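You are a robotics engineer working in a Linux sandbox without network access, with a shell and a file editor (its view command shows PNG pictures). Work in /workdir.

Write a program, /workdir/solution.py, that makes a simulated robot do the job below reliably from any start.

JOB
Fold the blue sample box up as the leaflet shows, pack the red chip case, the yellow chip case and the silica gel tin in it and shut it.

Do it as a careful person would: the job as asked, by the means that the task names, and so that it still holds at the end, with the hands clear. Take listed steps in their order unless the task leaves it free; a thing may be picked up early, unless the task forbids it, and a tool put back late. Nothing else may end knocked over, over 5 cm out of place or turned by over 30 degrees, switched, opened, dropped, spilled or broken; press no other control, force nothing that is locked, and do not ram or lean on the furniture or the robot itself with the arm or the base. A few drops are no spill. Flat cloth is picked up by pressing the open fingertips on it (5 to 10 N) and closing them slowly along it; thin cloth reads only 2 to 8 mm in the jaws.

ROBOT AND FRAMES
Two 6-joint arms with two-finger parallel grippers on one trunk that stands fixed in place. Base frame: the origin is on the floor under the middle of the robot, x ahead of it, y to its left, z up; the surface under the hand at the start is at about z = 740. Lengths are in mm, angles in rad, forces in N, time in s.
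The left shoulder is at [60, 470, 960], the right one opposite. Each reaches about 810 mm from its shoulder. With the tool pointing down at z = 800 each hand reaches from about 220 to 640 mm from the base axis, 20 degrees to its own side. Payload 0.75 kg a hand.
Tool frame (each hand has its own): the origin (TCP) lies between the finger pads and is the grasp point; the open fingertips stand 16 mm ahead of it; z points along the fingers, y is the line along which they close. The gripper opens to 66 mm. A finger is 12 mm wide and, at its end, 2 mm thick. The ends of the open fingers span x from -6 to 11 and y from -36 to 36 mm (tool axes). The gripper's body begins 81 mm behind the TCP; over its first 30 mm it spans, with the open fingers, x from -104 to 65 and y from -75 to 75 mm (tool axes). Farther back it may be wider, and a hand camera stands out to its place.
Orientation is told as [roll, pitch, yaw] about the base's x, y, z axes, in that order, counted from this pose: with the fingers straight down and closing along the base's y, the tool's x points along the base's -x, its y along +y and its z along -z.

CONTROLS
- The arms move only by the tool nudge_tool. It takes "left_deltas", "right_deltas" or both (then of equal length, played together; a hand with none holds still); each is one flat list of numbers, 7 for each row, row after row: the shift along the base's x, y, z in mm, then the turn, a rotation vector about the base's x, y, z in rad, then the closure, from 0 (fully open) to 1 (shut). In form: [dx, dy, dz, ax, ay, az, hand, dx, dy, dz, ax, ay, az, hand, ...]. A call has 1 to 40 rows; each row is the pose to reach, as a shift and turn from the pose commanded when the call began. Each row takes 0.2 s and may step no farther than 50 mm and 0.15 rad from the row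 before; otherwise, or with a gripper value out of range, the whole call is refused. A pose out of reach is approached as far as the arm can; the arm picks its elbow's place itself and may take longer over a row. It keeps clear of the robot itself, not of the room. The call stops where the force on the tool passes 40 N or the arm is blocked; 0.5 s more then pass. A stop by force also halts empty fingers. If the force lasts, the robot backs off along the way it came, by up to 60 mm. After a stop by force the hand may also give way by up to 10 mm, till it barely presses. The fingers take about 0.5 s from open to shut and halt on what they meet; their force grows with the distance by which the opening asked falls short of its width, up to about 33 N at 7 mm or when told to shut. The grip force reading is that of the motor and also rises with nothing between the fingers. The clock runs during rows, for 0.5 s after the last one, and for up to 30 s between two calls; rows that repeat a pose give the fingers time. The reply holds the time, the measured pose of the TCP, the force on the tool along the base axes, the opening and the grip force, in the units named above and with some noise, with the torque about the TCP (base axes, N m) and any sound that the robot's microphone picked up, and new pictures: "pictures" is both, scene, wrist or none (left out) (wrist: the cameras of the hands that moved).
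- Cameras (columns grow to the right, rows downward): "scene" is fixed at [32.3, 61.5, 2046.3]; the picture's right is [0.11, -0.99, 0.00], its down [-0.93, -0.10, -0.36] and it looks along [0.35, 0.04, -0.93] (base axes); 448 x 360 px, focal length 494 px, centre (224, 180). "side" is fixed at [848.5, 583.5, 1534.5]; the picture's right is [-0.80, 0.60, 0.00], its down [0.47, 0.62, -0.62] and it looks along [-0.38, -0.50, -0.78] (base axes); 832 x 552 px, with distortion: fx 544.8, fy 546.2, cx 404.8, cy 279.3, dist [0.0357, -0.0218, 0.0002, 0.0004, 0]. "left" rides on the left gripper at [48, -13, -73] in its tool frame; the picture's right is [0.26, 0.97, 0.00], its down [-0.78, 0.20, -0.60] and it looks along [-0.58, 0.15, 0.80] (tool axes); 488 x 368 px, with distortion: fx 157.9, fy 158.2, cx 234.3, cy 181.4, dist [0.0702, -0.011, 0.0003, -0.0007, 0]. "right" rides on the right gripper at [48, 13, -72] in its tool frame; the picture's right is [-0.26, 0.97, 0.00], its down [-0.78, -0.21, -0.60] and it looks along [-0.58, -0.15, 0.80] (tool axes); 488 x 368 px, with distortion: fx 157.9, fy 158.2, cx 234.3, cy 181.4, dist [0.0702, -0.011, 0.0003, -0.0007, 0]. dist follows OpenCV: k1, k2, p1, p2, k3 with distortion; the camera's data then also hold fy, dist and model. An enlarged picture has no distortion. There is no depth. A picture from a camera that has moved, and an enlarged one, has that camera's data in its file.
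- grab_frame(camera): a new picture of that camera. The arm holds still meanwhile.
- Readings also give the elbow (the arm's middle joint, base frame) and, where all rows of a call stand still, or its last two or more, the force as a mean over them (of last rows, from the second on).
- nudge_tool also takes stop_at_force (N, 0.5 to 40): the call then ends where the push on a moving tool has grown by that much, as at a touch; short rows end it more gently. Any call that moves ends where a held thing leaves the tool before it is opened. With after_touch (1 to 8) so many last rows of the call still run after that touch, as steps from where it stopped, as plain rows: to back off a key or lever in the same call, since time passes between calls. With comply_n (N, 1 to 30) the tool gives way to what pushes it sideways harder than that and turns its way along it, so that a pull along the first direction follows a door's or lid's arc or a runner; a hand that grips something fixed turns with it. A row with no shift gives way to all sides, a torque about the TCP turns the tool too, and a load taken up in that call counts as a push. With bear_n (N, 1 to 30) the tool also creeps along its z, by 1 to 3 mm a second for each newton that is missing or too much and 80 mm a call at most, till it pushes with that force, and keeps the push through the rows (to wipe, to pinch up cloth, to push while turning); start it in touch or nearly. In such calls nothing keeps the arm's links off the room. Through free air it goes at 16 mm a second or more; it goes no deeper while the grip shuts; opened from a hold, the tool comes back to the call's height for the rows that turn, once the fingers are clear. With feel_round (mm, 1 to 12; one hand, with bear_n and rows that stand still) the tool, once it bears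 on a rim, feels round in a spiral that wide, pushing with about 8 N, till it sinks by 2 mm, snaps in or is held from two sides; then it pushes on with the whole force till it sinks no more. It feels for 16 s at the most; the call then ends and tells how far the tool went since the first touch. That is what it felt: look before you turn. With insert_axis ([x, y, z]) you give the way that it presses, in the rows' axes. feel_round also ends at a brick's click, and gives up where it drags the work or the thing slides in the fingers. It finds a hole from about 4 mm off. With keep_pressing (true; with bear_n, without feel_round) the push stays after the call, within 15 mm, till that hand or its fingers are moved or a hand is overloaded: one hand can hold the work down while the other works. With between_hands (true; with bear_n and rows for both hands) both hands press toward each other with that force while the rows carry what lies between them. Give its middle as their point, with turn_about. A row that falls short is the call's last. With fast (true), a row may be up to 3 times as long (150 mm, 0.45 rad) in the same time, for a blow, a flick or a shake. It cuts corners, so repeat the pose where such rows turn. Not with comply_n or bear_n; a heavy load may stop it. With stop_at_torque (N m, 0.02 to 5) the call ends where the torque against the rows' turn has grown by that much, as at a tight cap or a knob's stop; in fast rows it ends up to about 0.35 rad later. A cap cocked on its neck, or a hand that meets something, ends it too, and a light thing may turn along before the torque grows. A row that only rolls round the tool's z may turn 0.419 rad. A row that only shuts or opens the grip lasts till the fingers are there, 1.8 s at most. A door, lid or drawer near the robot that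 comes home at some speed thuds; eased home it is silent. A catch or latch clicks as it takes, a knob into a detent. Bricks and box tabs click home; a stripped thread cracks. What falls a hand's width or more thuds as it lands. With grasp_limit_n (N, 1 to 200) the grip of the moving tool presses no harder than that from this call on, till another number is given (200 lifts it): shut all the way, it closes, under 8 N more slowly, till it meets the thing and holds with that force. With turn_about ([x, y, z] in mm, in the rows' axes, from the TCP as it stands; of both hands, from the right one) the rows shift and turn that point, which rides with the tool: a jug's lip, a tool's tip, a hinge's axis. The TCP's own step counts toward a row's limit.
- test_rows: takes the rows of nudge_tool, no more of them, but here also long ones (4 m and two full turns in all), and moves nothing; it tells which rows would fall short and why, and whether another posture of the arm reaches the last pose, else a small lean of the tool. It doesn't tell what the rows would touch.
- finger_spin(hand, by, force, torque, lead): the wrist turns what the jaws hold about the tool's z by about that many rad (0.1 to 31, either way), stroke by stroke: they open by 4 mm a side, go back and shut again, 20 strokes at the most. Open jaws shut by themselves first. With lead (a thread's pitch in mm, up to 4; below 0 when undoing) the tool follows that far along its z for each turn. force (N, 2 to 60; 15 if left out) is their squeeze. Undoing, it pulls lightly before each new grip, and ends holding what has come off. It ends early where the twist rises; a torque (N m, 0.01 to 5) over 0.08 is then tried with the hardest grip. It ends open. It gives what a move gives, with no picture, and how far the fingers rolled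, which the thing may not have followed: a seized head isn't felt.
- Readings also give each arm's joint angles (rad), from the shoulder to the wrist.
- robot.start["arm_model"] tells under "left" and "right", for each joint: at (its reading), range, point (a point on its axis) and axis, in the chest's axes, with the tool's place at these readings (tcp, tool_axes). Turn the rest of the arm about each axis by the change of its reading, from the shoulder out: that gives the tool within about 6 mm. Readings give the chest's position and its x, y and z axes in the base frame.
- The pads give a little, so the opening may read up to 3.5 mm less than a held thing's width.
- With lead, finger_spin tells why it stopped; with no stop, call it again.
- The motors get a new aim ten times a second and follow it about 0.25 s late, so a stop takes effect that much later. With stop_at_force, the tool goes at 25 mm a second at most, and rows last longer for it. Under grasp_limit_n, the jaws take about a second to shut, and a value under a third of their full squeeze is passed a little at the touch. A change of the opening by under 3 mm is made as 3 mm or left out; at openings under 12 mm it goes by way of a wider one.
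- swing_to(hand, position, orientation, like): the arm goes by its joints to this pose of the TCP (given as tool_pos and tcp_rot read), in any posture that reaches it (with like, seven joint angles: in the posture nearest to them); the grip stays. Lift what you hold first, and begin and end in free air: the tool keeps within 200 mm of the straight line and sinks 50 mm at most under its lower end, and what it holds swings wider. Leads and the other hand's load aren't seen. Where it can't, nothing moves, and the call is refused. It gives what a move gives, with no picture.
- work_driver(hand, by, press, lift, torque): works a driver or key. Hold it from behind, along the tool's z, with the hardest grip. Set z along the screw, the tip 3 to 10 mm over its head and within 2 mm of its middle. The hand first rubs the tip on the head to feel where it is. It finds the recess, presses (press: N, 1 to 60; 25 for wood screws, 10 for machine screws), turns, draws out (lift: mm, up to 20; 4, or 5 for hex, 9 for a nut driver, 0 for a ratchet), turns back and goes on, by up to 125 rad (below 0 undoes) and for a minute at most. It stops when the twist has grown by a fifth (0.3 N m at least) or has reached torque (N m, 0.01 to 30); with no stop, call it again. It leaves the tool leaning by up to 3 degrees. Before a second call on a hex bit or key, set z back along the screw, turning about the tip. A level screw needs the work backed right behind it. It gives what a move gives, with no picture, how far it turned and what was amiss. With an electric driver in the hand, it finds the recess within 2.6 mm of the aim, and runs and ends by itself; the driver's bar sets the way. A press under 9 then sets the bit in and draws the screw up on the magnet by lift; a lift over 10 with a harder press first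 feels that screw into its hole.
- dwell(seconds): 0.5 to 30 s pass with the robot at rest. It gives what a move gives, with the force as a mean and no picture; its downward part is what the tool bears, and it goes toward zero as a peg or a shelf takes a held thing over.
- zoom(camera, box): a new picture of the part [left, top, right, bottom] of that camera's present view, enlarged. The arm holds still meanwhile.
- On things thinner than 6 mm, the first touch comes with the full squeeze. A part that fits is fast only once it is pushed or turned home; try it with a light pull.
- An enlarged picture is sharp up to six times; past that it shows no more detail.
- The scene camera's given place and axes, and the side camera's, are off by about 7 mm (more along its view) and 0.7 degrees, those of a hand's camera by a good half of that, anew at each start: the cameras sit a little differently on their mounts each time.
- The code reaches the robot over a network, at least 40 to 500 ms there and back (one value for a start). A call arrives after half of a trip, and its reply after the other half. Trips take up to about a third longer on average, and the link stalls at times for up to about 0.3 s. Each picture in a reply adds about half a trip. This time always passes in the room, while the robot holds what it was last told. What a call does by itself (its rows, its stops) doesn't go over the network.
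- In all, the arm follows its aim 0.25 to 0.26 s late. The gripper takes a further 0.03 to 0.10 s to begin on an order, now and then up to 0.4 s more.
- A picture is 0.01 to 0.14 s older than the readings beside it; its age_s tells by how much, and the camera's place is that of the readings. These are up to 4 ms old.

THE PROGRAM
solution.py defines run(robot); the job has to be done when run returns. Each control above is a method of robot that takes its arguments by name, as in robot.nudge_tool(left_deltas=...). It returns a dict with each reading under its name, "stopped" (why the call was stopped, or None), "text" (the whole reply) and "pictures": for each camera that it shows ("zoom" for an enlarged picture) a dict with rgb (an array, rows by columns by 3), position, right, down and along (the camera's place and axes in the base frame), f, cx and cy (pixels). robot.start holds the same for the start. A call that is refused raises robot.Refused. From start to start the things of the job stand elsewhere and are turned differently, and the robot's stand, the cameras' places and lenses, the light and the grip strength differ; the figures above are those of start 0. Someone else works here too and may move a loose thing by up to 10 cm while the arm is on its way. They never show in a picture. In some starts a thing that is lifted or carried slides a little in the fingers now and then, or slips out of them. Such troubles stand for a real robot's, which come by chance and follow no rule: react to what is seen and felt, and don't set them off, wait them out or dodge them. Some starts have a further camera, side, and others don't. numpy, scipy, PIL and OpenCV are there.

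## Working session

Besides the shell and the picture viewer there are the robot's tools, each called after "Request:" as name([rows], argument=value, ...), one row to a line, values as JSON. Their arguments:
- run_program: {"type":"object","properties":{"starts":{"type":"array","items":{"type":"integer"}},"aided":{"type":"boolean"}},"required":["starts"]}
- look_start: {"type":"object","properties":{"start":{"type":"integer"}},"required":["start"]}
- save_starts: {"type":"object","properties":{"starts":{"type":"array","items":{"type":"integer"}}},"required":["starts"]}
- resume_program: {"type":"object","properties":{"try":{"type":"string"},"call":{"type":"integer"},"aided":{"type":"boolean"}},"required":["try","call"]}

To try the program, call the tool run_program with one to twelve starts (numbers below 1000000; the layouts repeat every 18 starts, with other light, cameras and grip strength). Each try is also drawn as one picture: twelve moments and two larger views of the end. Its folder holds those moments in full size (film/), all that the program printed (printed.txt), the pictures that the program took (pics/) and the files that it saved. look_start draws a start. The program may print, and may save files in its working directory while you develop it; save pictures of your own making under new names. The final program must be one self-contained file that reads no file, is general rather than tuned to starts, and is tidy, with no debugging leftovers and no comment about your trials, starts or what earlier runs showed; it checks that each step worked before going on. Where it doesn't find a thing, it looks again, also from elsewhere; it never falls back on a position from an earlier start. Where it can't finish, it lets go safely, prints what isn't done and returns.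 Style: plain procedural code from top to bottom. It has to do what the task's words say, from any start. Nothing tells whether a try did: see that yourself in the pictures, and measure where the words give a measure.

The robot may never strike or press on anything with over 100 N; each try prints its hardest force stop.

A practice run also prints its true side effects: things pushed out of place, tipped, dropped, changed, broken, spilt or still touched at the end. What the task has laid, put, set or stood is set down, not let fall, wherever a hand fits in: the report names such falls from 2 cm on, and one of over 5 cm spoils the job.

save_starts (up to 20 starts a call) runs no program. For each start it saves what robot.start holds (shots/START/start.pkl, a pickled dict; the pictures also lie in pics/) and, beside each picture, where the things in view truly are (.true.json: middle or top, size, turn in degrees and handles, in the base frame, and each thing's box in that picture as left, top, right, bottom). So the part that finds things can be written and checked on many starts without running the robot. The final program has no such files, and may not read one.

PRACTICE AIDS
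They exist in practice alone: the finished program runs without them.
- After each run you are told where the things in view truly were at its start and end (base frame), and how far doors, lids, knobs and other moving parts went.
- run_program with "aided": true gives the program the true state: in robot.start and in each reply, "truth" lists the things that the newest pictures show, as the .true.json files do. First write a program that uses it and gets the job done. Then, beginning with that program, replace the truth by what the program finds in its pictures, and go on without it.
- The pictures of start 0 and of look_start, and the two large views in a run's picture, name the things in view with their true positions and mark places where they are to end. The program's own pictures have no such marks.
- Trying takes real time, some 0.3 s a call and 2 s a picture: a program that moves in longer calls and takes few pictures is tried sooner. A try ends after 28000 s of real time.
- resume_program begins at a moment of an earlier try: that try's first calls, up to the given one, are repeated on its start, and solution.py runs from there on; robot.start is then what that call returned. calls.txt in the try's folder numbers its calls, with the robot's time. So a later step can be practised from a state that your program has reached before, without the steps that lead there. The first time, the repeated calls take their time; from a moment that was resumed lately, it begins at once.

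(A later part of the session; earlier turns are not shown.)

```bash
cd /workdir; cat dev/steps.py
```

```text
from judge import *
L, F = "left", "right"
HOME = (400, 25, rad(-45))


def over(p, R, gap, height=100, step=15):
    """Comes through free air to a place over p, then down."""
    return [to([p[0], p[1], TABLE + height], R, gap, free=True), to(p + 8 * UP, step=step)]


def rise(hand, height=100):
    p = tip_now(hand)[0]
    return [to(p, step=4), to([p[0], p[1], max(p[2], TABLE + height)], step=20)]


def hold(u, v, R, gap=44, height=100, force=20):
    return over(B(u, v, 5), R, gap, height) + [to(B(u, v, 4), push=-force * UP, step=4)]


def pinch():
    V = D(0, 1, 0)
    move({L: hold(0, 110, A(-90, 35, 180), 30),
          F: over(B(2, -69, 5), A(90, 30, 0), 66) + [to(B(2, -69, 5), push=-10 * UP, step=4), to(B(2, -76, 4), push=-3 * V - 12 * UP, step=1)]})
    move({F: [to(B(2, -75, 3), push=-12 * UP, step=1), to(B(2, -75, 3), gap=40, push=-12 * UP, step=1)]}, rest=4, grasp_limit_n=14); report('pinch')
    move({L: rise(L) + [to(B(-100, 200, 200), A(-50, 10, 0), free=True)]})
    move({F: [to(B(2, -75, 3), step=4), to(B(2, -75, 30), step=8)]})
    S["box"][:3] = HOME
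    lay(*HOME)
    move({F: [to(B(0, -75, 60), A(90, 24, 0), step=8)]}); look('moved', [F])


def fold_sides():
    lay(*HOME, 80, 14, 10, (0, -75, 0))
    near = lambda a, z, depth, off=0: side_pose(-1, a, 0, z, depth, -25, -1, off)
    far = lambda a, z, depth, off=0: side_pose(1, a, 0, z, depth, 30, -1, off)
    move({F: [to(B(0, -75, 0), A(90, 38, 0), step=8)], L: [to(*near(5, 30, -45), 40, free=True)]}); look('rolled')
    move({L: [to(*near(5, 1, -15), step=15), to(*near(5, 1, 25), step=8), to(*near(5, 1, 25), gap=0)]}, rest=3, grasp_limit_n=200); look('grip')
    move({F: [to(B(0, -75, 0), gap=60), to(B(0, -90, 50), step=15), to(B(80, -150, 100), step=30)]}); look('released', [L])
    lay(*HOME, 85, 0, 0)
    move({L: [to(*near(5, 1, 25), step=8)], F: [to(*far(25, 0, -70), 66, free=True), to(*far(25, -50, -25), step=15)]}); look('level')
    move({F: [to(*far(25, -50, 25), step=8), to(*far(25, -50, 25), gap=0)]}, rest=3, grasp_limit_n=200); look('grip')
    if not globals().get('DRY') and S['gap'][F] < 1: raise Trouble('missed')
    lay(*HOME)
    steps = ((30, 45), (40, 35), (50, 25), (60, 12), (70, 4), (82, 3), (95, 3))
    move({L: [to(*near(a, z, 25), step=30) for a, z in steps], F: [to(*far(a, z, 25), step=30) for a, z in steps]}); look('95')
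    move({h: [to(*pose(a, 2, 25), step=30) for a in (85, 75, 65, 58)] + [to(*pose(58, 2, 25), gap=36), to(*pose(58, 2, -30), step=12)]
          for h, pose in ((L, near), (F, far))}); look('let go')


def side_point(s, a, r=40):
    return B(s * (81.5 + r * np.cos(rad(a)) + 3 * np.sin(rad(a))), 0, 1.35 + r * np.sin(rad(a)) - 3 * np.cos(rad(a)))


def push_sides(angle):
    hands = ((L, -1, A(-30, 45, -90)), (F, 1, A(150, 45, 90)))
    move({h: [to(B(s * 150, 0, 70), R, 0, free=True), to(B(s * 140, 0, 22), step=15)] for h, s, R in hands})
    move({h: [to(side_point(s, a), step=8) for a in np.linspace(40, angle, 12)] for h, s, R in hands}, rest=2); look(f'pushed {angle}')
    move({h: [to(side_point(s, a), step=12) for a in np.linspace(angle, 70, 7)] + [to(B(s * 130, 0, 90), step=20)] for h, s, R in hands}); look('free', [])


def fold_ear(hand, s, e, R, angle):
    move({hand: over(ear_point(s, e, -20, R, 16), R, 0) + [to(ear_point(s, e, -20, R, 16))]})
    move({hand: [to(ear_point(s, e, b, R), step=8) for b in np.linspace(-10, angle, 14)]}, rest=2); look(f'ear {s} {e} to {angle}', [hand])
    move({hand: [to(ear_point(s, e, b, R, 3), step=15) for b in np.linspace(angle, 70, 5)] + [to(ear_point(s, e, 70, R, 3) + 70 * UP, step=20)]}); look('  free', [])


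def fold_ears():
    move({F: hold(-10, -55, A(80, 25, 0)), L: [to(B(-100, 150, 120), A(-60, 30, -45), free=True)]})
    fold_ear(L, -1, 1, A(-60, 30, -45), 150)
    fold_ear(L, 1, 1, A(-10, 30, -135), 150)
    move({F: rise(F) + [to(B(60, -170, 110), A(150, 30, 0), 0, free=True)], L: [to(B(0, 100, 110), A(-75, 22, 180), 40, free=True)]})
    move({L: hold(0, 20, A(-75, 22, 180), 40)})
    fold_ear(F, 1, -1, A(150, 30, 0), 150)
    fold_ear(F, -1, -1, A(165, 20, -45), 150)


FRONT = (420, 25, rad(-15))


def tip_forward():
    """Breaks the front crease against the table."""
    here = S["box"][:3].copy()
    S["box"][:3] = FRONT
    grip = lambda a, depth: side_pose(-1, a, -40, 1.35, depth, -52, 1)
    move({F: rise(F) + [to(B(80, -260, 110), A(110, 25, 0), 40, free=True)]})
    move({L: rise(L) + [to(*grip(88, -40), 44, free=True), to(*grip(88, 28), step=10), to(*grip(88, 28), gap=0)]}, rest=3, grasp_limit_n=200); look('grip', [L])
    route = []
    lay(*here, 12); route.append(to(*grip(94, 28), step=8))
    lay(*FRONT, 12); route.append(to(*grip(94, 28), step=12))
    move({L: route}); look('carried', [L])
    for pitches in ((10, 20, 30), (40, 56)):
        route = []
        for pitch in pitches:
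            lay(*FRONT, 4, -pitch, 0, (0, -86.6, 0)); route.append(to(*grip(94, 28), step=8))
        move({L: route}); look(f'pitch {pitch}', [L])
    route = []
    for pitch in (40, 20, 0):
        lay(*FRONT, 2, -pitch, 0, (0, -86.6, 0)); route.append(to(*grip(94, 28), step=12))
    move({L: route + [to(*grip(90, 28)), to(*grip(90, 28), gap=36), to(*grip(90, -40), step=12)]}); look('down', [L])


def front_point(a, r):
    return B(28, -86.6 - r * np.cos(rad(a)), 1.35 + r * np.sin(rad(a)))


def leading(v, z, tilt, gap, **k):
    """The finger that is ahead at this place."""
    R = A(90, tilt, 90)
    return to(B(28, v, z) - gap / 2 * D(0, np.cos(rad(tilt)), np.sin(rad(tilt))), R, gap, **k)


def raise_front():
    V, spot = D(0, 1, 0), B(-24, 24, 4)
    R = A(105, 42, 90)
    move({L: hold(-24, 24, A(-80, 28, 180), 36), F: [to(B(28, -215, 60), R, 0, free=True), to(B(28, -208, 9), step=12)]}); look('under')
    move({F: [to(front_point(a, r), step=6) for a, r in ((4, 104), (12, 99), (25, 92), (40, 84), (55, 76))]
          + [to(front_point(70, 74), A(90, 35, 90), step=8), leading(-92, 74, 32, 0, step=8), leading(-88, 74, 32, 36, push=3 * V)]}); look('up')
    route = []
    for psi, r, tilt, force in ((15, 21, 32, 12), (45, 18, 25, 15), (70, 17, 20, 17), (90, 17, 15, 18)):
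        push = force * D(0, np.cos(rad(psi + 10)), -np.sin(rad(psi + 10)))
        route.append(leading(-86.6 + r * np.sin(rad(psi)) - 2 * np.cos(rad(psi)), 52.35 + r * np.cos(rad(psi)), tilt, 36, push=push, step=4))
    move({F: route}); look('topped')
    move({F: [leading(v, z, t, g, push=-f * UP, step=6) for v, z, t, g, f in ((-55, 50, 10, 60, 4), (-48, 40, 5, 66, 4), (-48, 10, 0, 66, 3))]}); look('down')
    move({F: [to(B(28, -73, 10), gap=28, step=6), to(B(28, -82, 10), gap=0, step=4)]}, rest=4, grasp_limit_n=200); look('squeezed')


BACK = (0, 86.6, 1.35)
NOSE = (0, -88, 0)
LID = (295, 0, rad(-90))


def handle(depth=28, v=10, lean=25):
    return side_pose(1, 90, v, 1.35, depth, lean, -1)


def flap_at(back, a, depth=24):
    lay(*FRONT, 0, -back, 0, BACK)
    return flap_pose(a, -10, 1.35, depth, 15, -1)


def fold_back():
    """Stands the tray up over its back wall, which stays on the table, and sets it down again."""
    grip = lambda depth=28: side_pose(-1, 90, 42, 1.35, depth, 25, 1)
    def pitched(p, z=0):
        lay(*FRONT, z, p, 0, BACK)
    move({F: [to(B(0, -170, 120), A(95, 45, 90), 0, free=True)], L: [to(*grip(-45), 40, free=True)]})
    move({L: [to(*grip(), step=10), to(*grip(), gap=0)]}, rest=3, grasp_limit_n=200); look('grip', [L])
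    pitched(0); flat, R = to(*grip(), step=8), A(95, 45, 90)
    ahead = [to(B(-10, -130, 40), R, free=True), to(B(-10, -110, 10), step=15)]
    pitched(21, 5)
    move({L: [flat, to(*grip(), step=5)], F: ahead}); look('nose up')
    under = lambda p: B(-10, 86.6 - 152, -3 - 23 * np.tan(rad(max(62 - p, 0))))
    move({F: [to(under(21), step=10)]}); look('under')
    for pitches in ((30, 40, 50), (60, 70, 80, 92)):
        routes = {L: [], F: []}
        for p in pitches:
            pitched(p); routes[L].append(to(*grip(), push=-5 * UP, step=15)); routes[F].append(to(under(p), step=20))
        move(routes); look(f'pitch {p}')
    routes = {L: [], F: []}
    for p in (80, 65, 50):
        pitched(p); routes[L].append(to(*grip(), step=15)); routes[F].append(to(under(p) + D(0, -1.5, -1) * (80 - p), step=40))
    move(routes)
    route = []
    for p in (35, 15, 0):
        pitched(p, 1); route.append(to(*grip(), step=15))
    move({F: [to(B(60, -170, 130), step=40)]})
    move({L: route + [to(*grip(), gap=36), to(*grip(-45), step=12)]}); look('down', [L])


def fold_flap():
    back = lid_slope(0.8)
    grip = handle(-45), handle()
    here = S["box"][:3].copy()
    def at(b, a, depth=24):
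        lay(*here, 0, -b, 0, BACK)
        return flap_pose(a, -10, 1.35, depth, 15, -1)
    move({L: [to(B(-130, 250, 260), free=False)]})
    move({F: [to(*grip[0], 40, free=True)], L: [to(*at(back, 0, -35), 66, free=True)]})
    move({F: [to(*grip[1], step=10), to(*grip[1], gap=0)], L: [to(*at(back, 0), step=10), to(*at(back, 0), gap=0)]}, rest=3, grasp_limit_n=200); look('grips')
    move({L: [to(*at(b, a), step=20) for b, a in ((38, 25), (32, 50), (26, 75), (20, 105))]}); look('flap')
    move({L: [to(*at(b, a), step=20) for b, a in ((28, 85), (36, 68), (back, 56))] + [to(*at(back, 56), gap=36), to(*at(back, 56, -30), step=15)]}); look('let go')


def carry_to_lid():
    route = []
    for t in (0, 0.25, 0.5, 0.75, 1):
        lay(*(np.array(FRONT) * (1 - t) + np.array(LID) * t), 4); route.append(to(*handle(), step=15))
    lay(*LID)
    move({L: [to([300, 300, 1030], attitude(-40, 30, -60), free=True)]})
    move({F: route + [to(*handle(), step=4)]}); look('carried', [F])
    move({F: [to(*handle(), gap=36), to(*handle(-50), step=15)]}); look('free', [F])


def fold_wings(back):
    hands, here = ((L, -1), (F, 1)), S["box"][:3].copy()
    lay(*here, 0, -back, 0, BACK)
    at = lambda s, a, depth=22: wing_pose(s, a, 230, 1.35, depth, 22 - back, -1)
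    move({h: [to(at(s, 18, -45)[0] + 60 * UP, at(s, 18)[1], 50, free=True), to(*at(s, 18, -25), step=20)] for h, s in hands}); look('beside')
    move({h: [to(*at(s, 18), step=8), to(*at(s, 18), gap=0)] for h, s in hands}, rest=3, grasp_limit_n=200); look('wing grips')
    for pairs in (((30, 30), (45, 45), (60, 60), (80, 60), (103, 60)), ((80, 65), (60, 80), (60, 103))):
        move({h: [to(*at(s, pair[s > 0]), step=20) for pair in pairs] for h, s in hands}); look(f'wings {pairs[-1]}')
    move({h: [to(*at(s, 58), step=20), to(*at(s, 58), gap=36), to(*at(s, 58, -30), step=12)] for h, s in hands}); look('let go')


def press_wings(back):
    here = S["box"][:3].copy()
    lay(*here)
    def at(s, a, force=0, r=31, **k):
        c, n = np.cos(rad(a)), np.sin(rad(a))
        return to(B(s * (77 + r * c + 3 * n), 218, 1.35 + r * n - 3 * c), push=force * D(-s * n, 0, c), **k)
    for pusher, holder, s in ((L, F, -1), (F, L, 1)):
        R, held = A(90 + 75 * s, 42, 90 * s), A(90 - 20 * s, 28, 180)
        arc = lambda slope, off=4: B(0, 86.6 + 103 * np.cos(rad(slope)), off + 103 * np.sin(rad(slope)))
        move({holder: over(arc(back, 10), held, 54, 130) + [to(arc(back * t), step=10) for t in (1, 0.6, 0.3, 0)] + [to(arc(0), push=-25 * UP)],
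              pusher: [to(B(s * 170, 218, 110), R, 0, free=True)]}); look('held')
        move({pusher: [at(s, 25, r=70, step=20), at(s, 25, r=42, step=12)] + [at(s, a, f, step=8) for a, f in ((35, 0), (50, 1), (70, 3), (90, 5), (115, 6), (135, 6), (150, 6), (170, 7))]}, rest=2); look('pressed')
        move({pusher: [at(s, a, f, step=12) for a, f in ((150, 4), (125, 2), (100, 0), (70, 0))] + [at(s, 65, r=100, step=20)]}); look('free', [])
        move({holder: [to(arc(0))] + [to(arc(back * t), step=12) for t in (0.4, 0.8)] + [to(arc(back, 70), step=20), to(B(-s * 130, 200, 150))]}); look('up', [])


CLOSE = (400, -20, rad(-15))


def carry(goal):
    here = S["box"][:3].copy()
    lay(*here)
    move({L: [to([300, 300, 1030], attitude(-40, 30, -60), free=True)], F: [to(*handle(-55), 40, free=True)]})
    move({F: [to(*handle(), step=10), to(*handle(), gap=0)]}, rest=3, grasp_limit_n=200)
    route = []
    for t in (0, 0.25, 0.5, 0.75, 1):
        lay(*(here * (1 - t) + np.array(goal) * t), 4); route.append(to(*handle(), step=15))
    lay(*goal)
    move({F: route + [to(*handle(), step=4), to(*handle(), gap=36), to(*handle(-50), step=15)]}); look('carried', [F])
    S["box"][:3] = goal


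def straddle(phi, force=0, stop=0, d=42, **k):
    """One fingertip on the lid, shut phi degrees, the other behind the back wall."""
    c, n = np.cos(rad(phi)), np.sin(rad(phi))
    upper, lower = np.array([86.6 - d * n + 1.5 * c, 52.3 + d * c + 1.5 * n]), np.array([89.0, 37])
    span = upper - lower
    tilt = np.degrees(np.arctan2(span[1], -span[0]))
    return to(B(0, *(upper + lower) / 2), A(-82, tilt, -90), np.linalg.norm(span), push=force * D(0, -c, -n) - stop * D(0, 1, 0), **k)


def shut():
    V = D(0, 1, 0)
    flat = A(-82, 84, -90)
    move({F: over(B(0, -83, 55), A(90, 42, 180), 56, 130) + [to(B(0, -83, 54), push=-20 * UP, step=4)], L: [to(B(0, 380, 150), flat, 0, free=True), to(B(0, 350, 84))]}); look('ready')
    move({L: [to(B(0, 200, 84), step=15), to(B(0, 150, 88), push=-2 * V, step=10), to(B(0, 150, 65), A(-82, 77, -90), 57, push=-2 * V, step=6)]}); look('half')
    move({L: [straddle(16, 2, 2, step=8), straddle(18, 2, 5, step=4)]}); look('back up')
    move({L: [straddle(24, 3, 5, step=4), straddle(34, 3, 5, step=4)]}); look('34')
    checkpoint('34')
    move({L: [straddle(42, 3, 5, step=4), straddle(50, 3, 5, step=4)]}); look('50')
    move({L: [straddle(62, 3, 5, step=4)]}); look('62')
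    checkpoint('62')
    R = A(90, 28, 180)
    move({L: [straddle(62, 3, 0)]})
    move({F: [to(B(0, -83, 55), step=4), to(B(0, -100, 62), step=8), to(B(0, -130, 60), R, step=12)], L: [straddle(62, 3), straddle(68, 3, step=2)]}); look('68')
    move({F: [to(B(0, -105, 60), step=8), to(B(0, -74, 61), push=5 * V, step=5)], L: [straddle(68, 3), straddle(68, 3, 4, step=1)]}); look('flap in')
    checkpoint('flap')
    move({L: [straddle(74, 10, 4, step=2), straddle(82, 14, 4, step=2)]}); look('82')
    move({F: [to(B(0, -100, 65), step=6), to(B(0, -95, 110), step=15), to(B(0, -55, 100), step=15)], L: [straddle(82, 10, 0)]}); look('out')
    move({F: [to(B(0, -55, 55), step=6), to(B(0, -55, 53), push=-15 * UP)], L: [straddle(82, 0), to(B(0, 110, 110), step=12)]}); look('pressed')
    move({F: rise(F, 150)}); look('done')


def lid_slope(share):
    return 28 if globals().get("DRY") else np.degrees(S["box"][2 + PART["back"]] + share * S["box"][2 + PART["lid"]])
```

```bash
cd /workdir; cat dev/judge.py dev/dbg.py dev/check.py dev/setup_.py tools/dry.py; cat solution.py
```

```text
from work import *
import itertools
def nominal():
    S.update(errors={h:np.zeros(23) for h in HANDS},q={},gap={},box=np.zeros(17))
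def judge(hand,poses,gap=30,others=(),n=3):
    """margins of a path of (tip,R[,gap]); each in 'units' where 0 = bad"""
    Q=[];P=[]
    for a,b in zip(poses,poses[1:]+poses[-1:]):
        sw=turn_of(b[1]@a[1].T)
        for t in np.arange(n)/n if a is not b else [0]:
            P.append((a[0]+(b[0]-a[0])*t,turn(sw*t)@a[1],a[2] if len(a)>2 else gap))
    Q=np.degrees([ideal_joints(hand,p-R@TIP,R) for p,R,g in P])
    far=max(np.linalg.norm(p-215.75*R[:,2]-[60,470*SIGN[hand],960]) for p,R,g in P)
    wrapq=np.abs(np.diff(Q[:,[3,5]],axis=0)).max()>170 if len(Q)>1 else False
    m={'reach':(600-far)/1.5,'sing':(Q[:,4].min()-10)*1.5,'q5':(122-Q[:,4].max())*2,'roll':-50 if wrapq else 172-np.abs(Q[:,[3,5]]).max(),'elbow':172-Q[:,2].max(),'sh':(68-Q[:,1].max())*2}
    if min(m.values())>-10:
        H=[hand_hulls(hand,p-R@TIP,R,g) for p,R,g in P[::n]]
        m['table']=min(k[:,2].min()-TABLE for h in H for k in h[2:])
        m['stand']=min(dist(k,STAND) for h in H for k in h)-5
        for name,hulls,first in others: m[name]=min(dist(k,o) for h in H for k in h[first:] for o in hulls)
    return m,Q
def search(f,top=6,**grid):
    out=[]
    for c in itertools.product(*grid.values()):
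        a=dict(zip(grid,c)); m,Q=f(**a); v=sorted(m.values())
        out.append((v[0]+0.1*v[1],a,m,Q))
    out.sort(key=lambda o:-o[0])
    for s,a,m,Q in out[:top]: print(round(s),a,{k:round(v) for k,v in sorted(m.items(),key=lambda kv:kv[1])[:4]},'q',Q[0,3:].round(),Q[-1,3:].round())
def flap_pose(a,u,z,depth,lean,flip,off=0):
    d=D(0,np.cos(rad(a)),np.sin(rad(a))); U=D(1,0,0); n=D(0,-np.sin(rad(a)),np.cos(rad(a)))
    return B(u,300.4,z)+(41.6-depth)*d+off*n, tool(-d*np.cos(rad(lean))+U*np.sin(rad(lean)),flip*U)
def wing_pose(s,a,v,z,depth,lean,flip,off=0):
    p,R=side_pose(s,a,v,z,depth+8.1,lean,flip,off); return p-D(4.5*s,0,0),R
def side_pose(s,a,v,z,depth,lean,flip,off=0):
    """crease at height z, panel a degrees over level"""
    d=D(s*np.cos(rad(a)),0,np.sin(rad(a))); V=D(0,1,0); n=D(-s*np.sin(rad(a)),0,np.cos(rad(a)))
    return B(s*81.5,v,z)+(51.2-depth)*d+off*n, tool(-d*np.cos(rad(lean))+V*np.sin(rad(lean)),flip*V)

def folded(**k):
    """hulls of the box at S['box'] place with these folds (degrees)"""
    b=S['box'].copy(); b[3:]=0
    for n,a in k.items():
        for name,i in PART.items():
            if name.rstrip('+-').replace(' ','_')==n: b[2+i]=rad(a)
    return dict(zip(PART,box_hulls(b)))
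def hulls_at(hand,tip,R,gap):
    q=ideal_joints(hand,tip-R@TIP,R); return arm_hulls(hand,q,gap)[:7]
def flank(R, height):
    """Corners of the shut fingers at their tip and at this height over it, from the tip."""
    tips = block((-5.5, 5.5), (-2, 2), (0,)) @ R.T
    edges = block((-27.5, 27.5), (-23, 23), (-61,)) @ R.T - tips
    return np.vstack([tips, tips + edges * ((height - tips[:, 2]) / edges[:, 2])[:, None]])
def ear_point(s, e, b, R, away=0, r=42, z=31):
    d, n = D(-s * np.sin(rad(b)), e * np.cos(rad(b)), 0), D(s * np.cos(rad(b)), e * np.sin(rad(b)), 0)
    corners = flank(R, 49 - z)
    return B(81.5 * s, 83.2 * e, z) + (r - corners[4:].mean(0) @ d) * d + (CARD / 2 + away - (corners @ n).min()) * n
from vision import *
import pickle,os,json
np.set_printoptions(suppress=True,precision=1,linewidth=200)
def overlay(view,box,name=None,scale=2,edges=None):
    cam=camera_of(view); im=cv2.resize(view['rgb'],None,fx=scale,fy=scale,interpolation=cv2.INTER_CUBIC)
    Rs,ts=panel_frames(box); W=np.einsum('nij,nj->ni',Rs[RIM_PANEL],RIM_AT)+ts[RIM_PANEL]
    for u,v in (project(view,cam,W)+0.5)*scale:
        if abs(u)<5e3 and abs(v)<5e3: cv2.circle(im,(int(u),int(v)),1,(255,0,0),-1)
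    if edges is not None:
        for u,v in (edges['px']+0.5)*scale: cv2.circle(im,(int(u),int(v)),1,(0,255,0),-1)
    if name: cv2.imwrite(name,im[...,::-1])
    return im
def truth_of(r=None):
    r=r or S['reply']; return {t['name'].replace('blue sample box ',''):t for t in r.get('truth',[])}
def tilt_of(T):
    if not T.get('blue sample box',{}).get('tilt'): return ''
    v=[np.array(t['axis'])*(1 if 'left' in n else -1) for n,t in T.items() if n.endswith(' side')]
    u=[np.array(t['axis'])*(1 if n in('back wall','lid','lid flap') else -1) for n,t in T.items() if n in('back wall','front wall','lid','inner wall')]
    return (f' pitch{-np.degrees(np.mean(v,0)[2]):.0f}' if v else '')+(f' roll{-np.degrees(np.mean(u,0)[2]):.0f}' if u else '')
def angles(r=None):
    T=truth_of(r); b=T.get('blue sample box',{})
    return str([int(x) for x in b.get('centre',[])]).replace(' ','')+str(b.get('yaw'))+tilt_of(T)+' '+' '.join(f"{''.join(w[0] if i<len(n.split())-1 else w for i,w in enumerate(n.split()))}={t['now']:.0f}" for n,t in sorted(T.items()) if 'now' in t and abs(t['now'])>1.5)
def report(tag='',hands=HANDS):
    r=S['readings']; s=f"{tag} t={r['time']:.0f}"
    for h in hands:
        if h in S['goal']:
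            g,R=S['goal'][h]; p,Rn=tip_now(h); L=lambda v:v@S['frame'][1]
            i=lambda v:'['+','.join(str(int(round(x))) for x in v)+']'
            s+=f" | {h[0]} {i(L(p-S['frame'][0]))} e{i(L(p-g))} {np.degrees(np.linalg.norm(turn_of(Rn@R.T))):.0f}d F{i(L(np.array(r[h+'_ft_force'])))} g{S['gap'][h]}"
    print(s,'|',angles() if 'truth' in S['reply'] else '')
def save_state(name='state.pkl'):
    pickle.dump({k:v for k,v in S.items() if k not in('robot',)},open(name,'wb'))
def load_state(robot,path):
    S.clear(); S.update(pickle.load(open(path,'rb'))); S['robot']=robot; take(robot.start)
def ncall():
    return S['robot'].n
class Counter:
    def __init__(s,robot,n=0): s.r=robot; s.n=n; s.start=robot.start; s.Refused=robot.Refused
    def __getattr__(s,k):
        f=getattr(s.r,k)
        def g(**a): s.n+=1; return f(**a)
        return g
def checkpoint(tag):
    S['n']=ncall(); save_state(f'cp_{tag}.pkl'); print(f'CHECKPOINT {tag} call {S["n"]} ')
def resume(robot,path):
    load_state(robot,path); S['robot']=Counter(robot,S['n'])
from dbg import *
import motion
from scipy.optimize import nnls
STAND=block((-300,180),(-650,650),(760,835))
def dist(P,Q):
    lo=np.maximum(P.min(0)-Q.max(0),Q.min(0)-P.max(0)).max()
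    if lo>60: return lo
    D=(P[:,None]-Q[None]).reshape(-1,3)
    w=nnls(np.vstack([D.T,1e4*np.ones(len(D))]),np.r_[0,0,0,1e4],maxiter=1000)[0]
    return np.linalg.norm(w@D)
NAMES=['f1','f2','rail','cam','d405','wrist','fore','upper']
def clearances(qs,gaps):
    H={h:arm_hulls(h,qs[h],gaps[h]) for h in HANDS}; out={}
    for h in HANDS:
        out[h[0]+'-table']=min((k[:,2].min()-TABLE,n) for k,n in zip(H[h][2:],NAMES[2:]))
        out[h[0]+'-stand']=min((dist(k,STAND),n) for k,n in zip(H[h][:7],NAMES))
    out['hands']=min((dist(a,b),n+'/'+m) for a,n in zip(H['left'],NAMES) for b,m in zip(H['right'],NAMES))
    return out
def check_paths(paths,limit=12):
    worst={}
    for k in range(max(len(p) for p in paths.values())):
        qs=dict(S['q']); gaps=dict(S['gap'])
        for h,p in paths.items():
            q,g,_=p[min(k,len(p)-1)]; qs[h]=q; gaps[h]=OPEN*(1-g)
        for n,v in clearances(qs,gaps).items():
            if n not in worst or v[0]<worst[n][0]: worst[n]=(*v,k)
    for h,p in paths.items():
        Q=np.degrees([k[0] for k in p])
        if np.abs(Q[:,4]).min()<13: print('   SINGULAR',h,np.abs(Q[:,4]).min().round(),'q4 jump',np.abs(np.diff(Q[:,3],prepend=np.degrees(S['q'][h][3]))).max().round())
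        if (Q>np.degrees(Q_HIGH)-4).any() or (Q<np.degrees(Q_LOW)+4).any() or Q[:,2].min()<28: print('   LIMIT',h,Q.min(0).round(),Q.max(0).round())
    bad={n:(round(v[0]),*v[1:]) for n,v in worst.items() if v[0]<(limit if 'table' not in n else 5)}
    if bad: print('   CLOSE',bad)
    return min(v[0] for n,v in worst.items())
_play=motion.play
def play(paths,*a,**k):
    if check_paths(paths)<=0: raise Trouble('would collide')
    return _play(paths,*a,**k)
motion.play=play
class Fake:
    """dry run: the arm goes exactly where it is told"""
    n=0
def dry():
    def fplay(paths,*a,**k):
        check_paths(paths)
        for h,p in paths.items():
            S['q'][h],S['grip'][h],S['push'][h]=p[-1]; S['gap'][h]=OPEN*(1-p[-1][1]); S['goal'][h]=tip_now(h)
            S['rows']=S.get('rows',0)
        S['rows']+=max(len(p) for p in paths.values())+5
        return {'pictures':{}}
    motion.play=fplay
from vision import *
FLAT = np.zeros(len(PANELS) + 2)


def park(hands=HANDS):
    routes = {}
    for h in hands:
        p = tip_now(h)[0]
        routes[h] = [to([p[0], p[1], max(p[2], 900)], step=40),
                     to([300, 400 * SIGN[h], 1000], attitude(-15 * SIGN[h], 10, 0), step=45, free=True)]
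    move(routes)


def survey():
    S["wide"] = {v["name"]: v for v in views_of(S["robot"].start) if v["name"] not in HANDS}
    for name in S["wide"]:
        S["errors"][name] = np.zeros(6)
    for h in HANDS:
        swing(h, ideal_joints(h, np.array([300, 400 * SIGN[h], 1020.]), attitude(-15 * SIGN[h], 10, 0)))
    score, box = search_box(grab("scene"), FLAT)
    print("blank", score, box[:3])
    views = [zoom_on(name, np.vstack(box_hulls(box)), 50) for name in S["wide"]]
    middle = on_panel(box, "floor", 0, 70)
    looks = [(-40, 150, 170, -40, 5, 0), (-50, 90, 110, -50, 20, 0), (-20, 110, 100, -95, 35, 60), (20, 120, 100, -90, 35, -50),
             (-40, 150, 90, -50, 10, -110), (-70, 140, 100, 0, 35, -60), (-60, 150, 90, -10, 30, 60), (-50, 150, 80, -50, 5, 100)]
    for dx, dy, dz, heading, tilt, roll in looks:
        routes = {h: [to([middle[0] + dx, np.clip(middle[1], -120, 120) + dy * SIGN[h], TABLE + dz],
                                attitude(heading * SIGN[h], tilt, roll * SIGN[h]), step=40, free=True)] for h in HANDS}
        views += views_of(move(routes, rest=2, pictures="wrist"))
    S["box"], agree = calibrate(views, box)
    print("calibrated", agree, S["box"][:3])
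    return views
"""dry run of solution.py: arms go exactly where told"""
import sys,pickle; sys.path.insert(0,'/workdir/dev'); sys.path.insert(0,'/workdir')
import check,dbg,motion,vision
from motion import *
check.dry()
class Rb:
    start={}; Refused=Exception; n=0
    def __getattr__(s,k): return lambda **a: {}
dbg.take=lambda r:r
import solution
def rep(tag='',hands=HANDS):
    print(tag,*[f"{h[0]} q{np.degrees(S['q'][h]).round()}" for h in hands],'rows',S.get('rows'))
for m in list(sys.modules.values()):
    if getattr(m,'__file__',None) and m.__file__.startswith('/workdir'):
        m.report=rep; m.grab=lambda n:None; m.checkpoint=lambda t:None; m.take=lambda r:r; m.settle=lambda *a,**k:None; m.DRY=True
solution.run(Rb())
import sys,pickle,time; sys.path.insert(0,'/workdir/dev')
from steps import *
def run(robot):
    resume(robot,'/workdir/runs/045_start0/cp_wings.pkl')
    sync()
    press_wings(lid_slope(0.6)); sync(); checkpoint('pressed')
    carry(CLOSE); sync(); checkpoint('close')
    shut()
```

View /workdir/start0/pics/000_side.png

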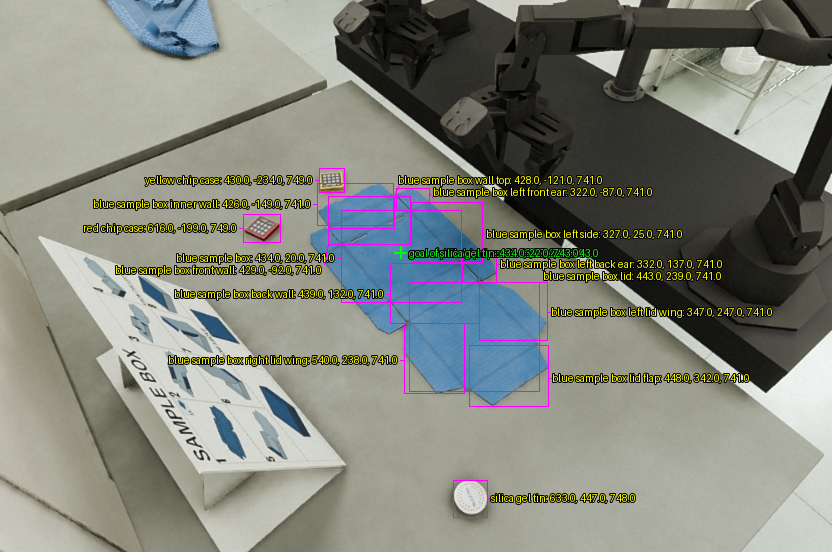

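```bash
cd /workdir; ls runs | tail -8; cat runs/046_start0/printed.txt | head -60; ls shots/0 shots/0/pics; python3 -c "
import json;d=json.load(open('shots/0/pics/'+sorted(__import__('os').listdir('shots/0/pics'))[-1]));print(json.dumps(d)[:3500])"
```

```text
039_start0
040_start0
041_start0
042_start0
043_start0
044_start0
045_start0
046_start0
held t=487 | l [-171,216,110] e[-1,-2,0] 0d F[-1,-1,0] g0.0 | r [0,191,5] e[0,1,1] 0d F[-1,1,21] g54.3 | [310,-7,776]-90.0 pitch22 roll-0 bwall=23 iwall=100 lbear=85 llwing=52 lside=91 lflap=52 rbear=89 rlwing=52 rside=90 wtop=79
pressed t=494 | l [-50,215,8] e[-3,-3,-2] 1d F[-3,-1,5] g0.0 | r [0,191,5] e[0,1,1] 0d F[-1,0,24] g54.3 | [310,-7,776]-90.0 pitch22 roll-0 bwall=23 iwall=100 lbear=85 llwing=172 lside=91 lflap=52 rbear=89 rlwing=52 rside=90 wtop=79
free t=498 | [310,-7,776]-90.0 pitch22 roll-0 bwall=23 iwall=100 lbear=85 llwing=93 lside=91 lflap=52 rbear=89 rlwing=52 rside=90 wtop=79
up t=504 | [303,-7,741]-90.0 bwall=23 iwall=100 lbear=85 llwing=93 lside=91 lid=2 lflap=52 rbear=89 rlwing=52 rside=90 wtop=79
held t=520 | l [2,186,4] e[2,-3,0] 1d F[3,2,21] g53.5 | r [170,219,107] e[0,1,-3] 0d F[-1,1,-2] g0.0 | [311,-7,775]-90.0 pitch22 roll-0 bwall=23 iwall=100 lbear=85 llwing=93 lside=91 lflap=52 rbear=89 rlwing=52 rside=90 wtop=79
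pressed t=527 | l [2,186,5] e[2,-3,1] 1d F[4,4,18] g53.7 | r [58,224,5] e[11,6,-5] 2d F[4,-1,6] g0.0 | [310,-7,775]-90.0 pitch22 roll-0 bwall=23 iwall=100 lbear=85 llwing=93 lside=91 lflap=52 rbear=89 rlwing=172 rside=90 wtop=79
free t=532 | [310,-7,775]-90.0 pitch22 roll-0 bwall=23 iwall=100 lbear=85 llwing=93 lside=91 lflap=52 rbear=89 rlwing=93 rside=90 wtop=79
up t=538 | [304,-7,741]-90.0 bwall=22 iwall=100 lbear=85 llwing=93 lside=91 lid=2 lflap=52 rbear=89 rlwing=93 rside=90 wtop=79
CHECKPOINT pressed call 209 
carried t=560 | r [82,9,100] e[0,-1,-2] 1d F[-1,-2,-1] g35.9 | [400,-25,741]-16.0 bwall=22 fwall=90 iwall=100 lbear=85 llwing=93 lside=91 lid=2 rbear=89 rlwing=93 rside=91 wtop=79
CHECKPOINT close call 215 
ready t=573 | l [-2,350,83] e[-2,0,-1] 0d F[1,1,-2] g0.0 | r [-2,-85,49] e[-2,-2,-5] 1d F[-3,-4,17] g56.7 | [402,-24,741]-16.0 fwall=90 iwall=100 lbear=85 llwing=93 lside=91 lid=2 lflap=52 rbear=89 rlwing=93 rside=91 wtop=79
half t=578 | l [-5,146,66] e[-5,-4,1] 1d F[-2,0,-1] g56.7 | r [-1,-85,49] e[-1,-2,-5] 0d F[-2,-3,18] g57.0 | [402,-24,742]-16.0 bwall=60 fwall=90 iwall=100 lbear=88 llwing=93 lside=90 lid=7 rbear=89 rlwing=93 rside=91 wtop=79
back up t=582 | l [-5,85,65] e[-5,3,0] 0d F[-4,10,1] g56.7 | r [1,-86,49] e[1,-3,-5] 1d F[-2,-4,18] g56.7 | [405,-25,742]-17.0 bwall=90 fwall=90 iwall=100 lbear=90 llwing=93 lside=90 lid=18 rbear=91 rlwing=93 rside=91 wtop=79
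34 t=585 | l [-3,79,63] e[-3,2,0] 0d F[-1,7,2] g57.5 | r [1,-87,49] e[1,-4,-5] 1d F[-2,-4,18] g56.7 | [405,-26,741]-17.0 bwall=90 fwall=90 iwall=100 lbear=90 llwing=93 lside=90 lid=33 rbear=91 rlwing=93 rside=91 wtop=79
CHECKPOINT 34 call 224 
50 t=587 | l [-3,75,58] e[-3,2,-1] 0d F[-1,8,2] g54.5 | r [1,-87,49] e[1,-4,-5] 1d F[-2,-4,18] g56.7 | [405,-26,741]-17.0 bwall=90 fwall=90 iwall=100 lbear=90 llwing=93 lside=90 lid=50 lflap=52 rbear=91 rlwing=93 wtop=79
62 t=589 | l [-2,71,55] e[-2,1,0] 0d F[0,9,3] g54.8 | r [1,-87,49] e[1,-4,-5] 1d F[-2,-4,17] g56.7 | [405,-26,741]-17.0 bwall=90 fwall=90 iwall=100 lbear=90 llwing=93 lside=90 lid=62 lflap=52 rbear=91 rlwing=93 wtop=79
CHECKPOINT 62 call 228 
68 t=596 | l [-3,68,53] e[-3,-1,-1] 0d F[1,0,2] g52.1 | r [0,-130,57] e[0,0,-3] 0d F[1,2,-1] g57.0 | [403,-29,741]-17.0 bwall=90 fwall=90 iwall=100 lbear=90 llwing=93 lside=90 lid=69 lflap=52 rbear=91 rlwing=93 wtop=79
flap in t=600 | l [-8,60,57] e[-8,-9,3] 2d F[2,3,4] g52.1 | r [1,-74,58] e[1,0,-3] 1d F[1,-4,0] g57.0 | [395,-37,741]-17.0 bwall=90 fwall=90 iwall=99 lbear=90 llwing=93 lid=62 lflap=101 rbear=91 rlwing=93 rside=91 wtop=80
CHECKPOINT flap call 233 
82 t=604 | l [-8,56,53] e[-8,-11,4] 1d F[-2,5,16] g50.2 | r [-2,-73,58] e[-2,1,-3] 0d F[1,-4,-2] g57.0 | [395,-40,741]-17.0 bwall=89 fwall=90 iwall=99 lbear=90 llwing=93 lside=90 lid=75 lflap=130 rbear=91 rlwing=93 wtop=80
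out t=608 | l [-10,62,41] e[-10,-5,-8] 1d F[3,-3,4] g50.0 | r [1,-57,97] e[1,-2,-3] 0d F[-1,-2,0] g57.0 | [395,-34,741]-16.0 bwall=88 fwall=90 iwall=99 lbear=90 llwing=92 lside=90 lid=95 lflap=85 rbear=90 rlwing=92 wtop=80
pressed t=613 | l [-2,110,110] e[-2,0,0] 0d F[2,-1,0] g49.4 | r [0,-55,51] e[0,0,-2] 0d F[0,0,13] g57.0 | [395,-33,741]-16.0 bwall=88 fwall=90 iwall=99 llwing=92 lside=90 lid=94 lflap=85 rbear=90 rlwing=92 rside=91 wtop=80
done t=617 | l [-3,111,111] e[-3,1,1] 0d F[-2,0,0] g49.4 | r [0,-56,147] e[1,-1,-3] 0d F[-2,-1,-1] g57.0 | [395,-33,741]-16.0 bwall=88 fwall=90 iwall=99 lbear=90 llwing=92 lid=95 lflap=85 rbear=90 rlwing=92 rside=91 wtop=80
shots/0:
pics
start.pkl

shots/0/pics:
000_left.json
000_left.png
000_left.true.json
000_right.json
000_right.png
000_right.true.json
000_scene.json
000_scene.png
000_scene.true.json
000_side.json
000_side.png
000_side.true.json
{"time_s": 0.0, "things": [{"name": "blue sample box", "centre": [434.0, 20.0, 741.0], "size": [163.0, 173.0, 3.0], "yaw": -3.0, "tilt": 0, "foot_top_z": [740.0, 743.0], "box": [341, 210, 461, 302]}, {"name": "red chip case", "centre": [616.0, -199.0, 749.0], "size": [50.0, 50.0, 18.0], "yaw": -67.0, "tilt": 0, "foot_top_z": [740.0, 757.0], "box": [243, 214, 280, 242]}, {"name": "blue sample box inside", "top": [434.0, 22.0, 743.0], "size": [136.0, 136.0], "yaw": -3.0}, {"name": "yellow chip case", "centre": [430.0, -234.0, 749.0], "size": [50.0, 50.0, 18.0], "yaw": 151.0, "tilt": 0, "foot_top_z": [740.0, 757.0], "box": [319, 168, 344, 192]}, {"name": "silica gel tin", "centre": [633.0, 447.0, 748.0], "size": [45.0, 45.0, 17.0], "yaw": -105.0, "tilt": 0, "foot_top_z": [740.0, 757.0], "box": [453, 480, 487, 517]}, {"name": "blue sample box left front ear", "centre": [322.0, -87.0, 741.0], "handles":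 [[331.0, -111.0, 741.0]], "moves": "turns", "axis": [-1.0, 0.04, 0.0], "pivot": [322.0, -58.0, 741.0], "now": -0.0, "shut_open": [90.0, 0.0], "box": [396, 188, 429, 210]}, {"name": "blue sample box left lid wing", "centre": [347.0, 247.0, 741.0], "handles": [[332.0, 259.0, 741.0]], "moves": "turns", "axis": [0.04, 1.0, 0.0], "pivot": [366.0, 243.0, 741.0], "now": 0.0, "shut_open": [90.0, 0.0], "box": [479, 282, 547, 340]}, {"name": "blue sample box wall top", "centre": [428.0, -121.0, 741.0], "moves": "turns", "axis": [-1.0, 0.04, 0.0], "pivot": [428.0, -117.0, 741.0], "now": -0.0, "shut_open": [90.0, 0.0], "box": [328, 196, 394, 228]}, {"name": "blue sample box inner wall", "centre": [426.0, -149.0, 741.0], "handles": [[426.0, -166.0, 741.0]], "moves": "turns", "axis": [-1.0, 0.04, 0.0], "pivot": [427.0, -124.0, 741.0], "now": -0.0, "shut_open": [90.0, 0.0], "box": [317, 183, 393, 225]}, {"name": "blue sample box front wall", "centre": [429.0, -92.0, 741.0], "moves": "turns", "axis": [-1.0, 0.04, 0.0], "pivot": [430.0, -66.0, 741.0], "now": -0.0, "shut_open": [90.0, 0.0], "box": [328, 196, 410, 244]}, {"name": "blue sample box left back ear", "centre": [332.0, 137.0, 741.0], "handles": [[343.0, 158.0, 741.0]], "moves": "turns", "axis": [1.0, -0.04, 0.0], "pivot": [330.0, 108.0, 741.0], "now": 0.0, "shut_open": [90.0, 0.0], "box": [462, 251, 496, 282]}, {"name": "blue sample box lid", "centre": [443.0, 239.0, 741.0], "moves": "turns", "axis": [1.0, -0.04, 0.0], "pivot": [440.0, 158.0, 741.0], "now": 0.0, "shut_open": [90.0, 0.0], "box": [409, 282, 539, 391]}, {"name": "blue sample box back wall", "centre": [439.0, 132.0, 741.0], "moves": "turns", "axis": [1.0, -0.04, 0.0], "pivot": [438.0, 107.0, 741.0], "now": -0.0, "shut_open": [90.0, 0.0], "box": [390, 263, 479, 323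]}, {"name": "blue sample box left side", "centre": [327.0, 25.0, 741.0], "moves": "turns", "axis": [0.04, 1.0, 0.0], "pivot": [352.0, 24.0, 741.0], "now": -0.0, "shut_open": [90.0, 0.0], "box": [411, 202, 482, 262]}, {"name": "blue sample box lid flap", "centre": [448.0, 342.0, 741.0], "handles": [[448.0, 356.0, 741.0]], "moves": "turns", "axis": [1.0, -0.04, 0.0], "pivot": [447.0, 321.0, 741.0], "now": 0.0, "shut_open": [90.0, 0.0], "box": [469, 345, 548, 406]}, {"name": "blue sample box right lid wing", "centre": [540.0, 238.0, 741.0], "handles": [[556.0, 249.0, 741.0]], "moves": "turns", "axis": [-0.04, -1.0, 0.0], "pivot": [520.0, 236.0, 741.0], "now": 0.0, "shut_open": [90.0, 0.0], "box": [404, 323, 464, 393]}]}
```

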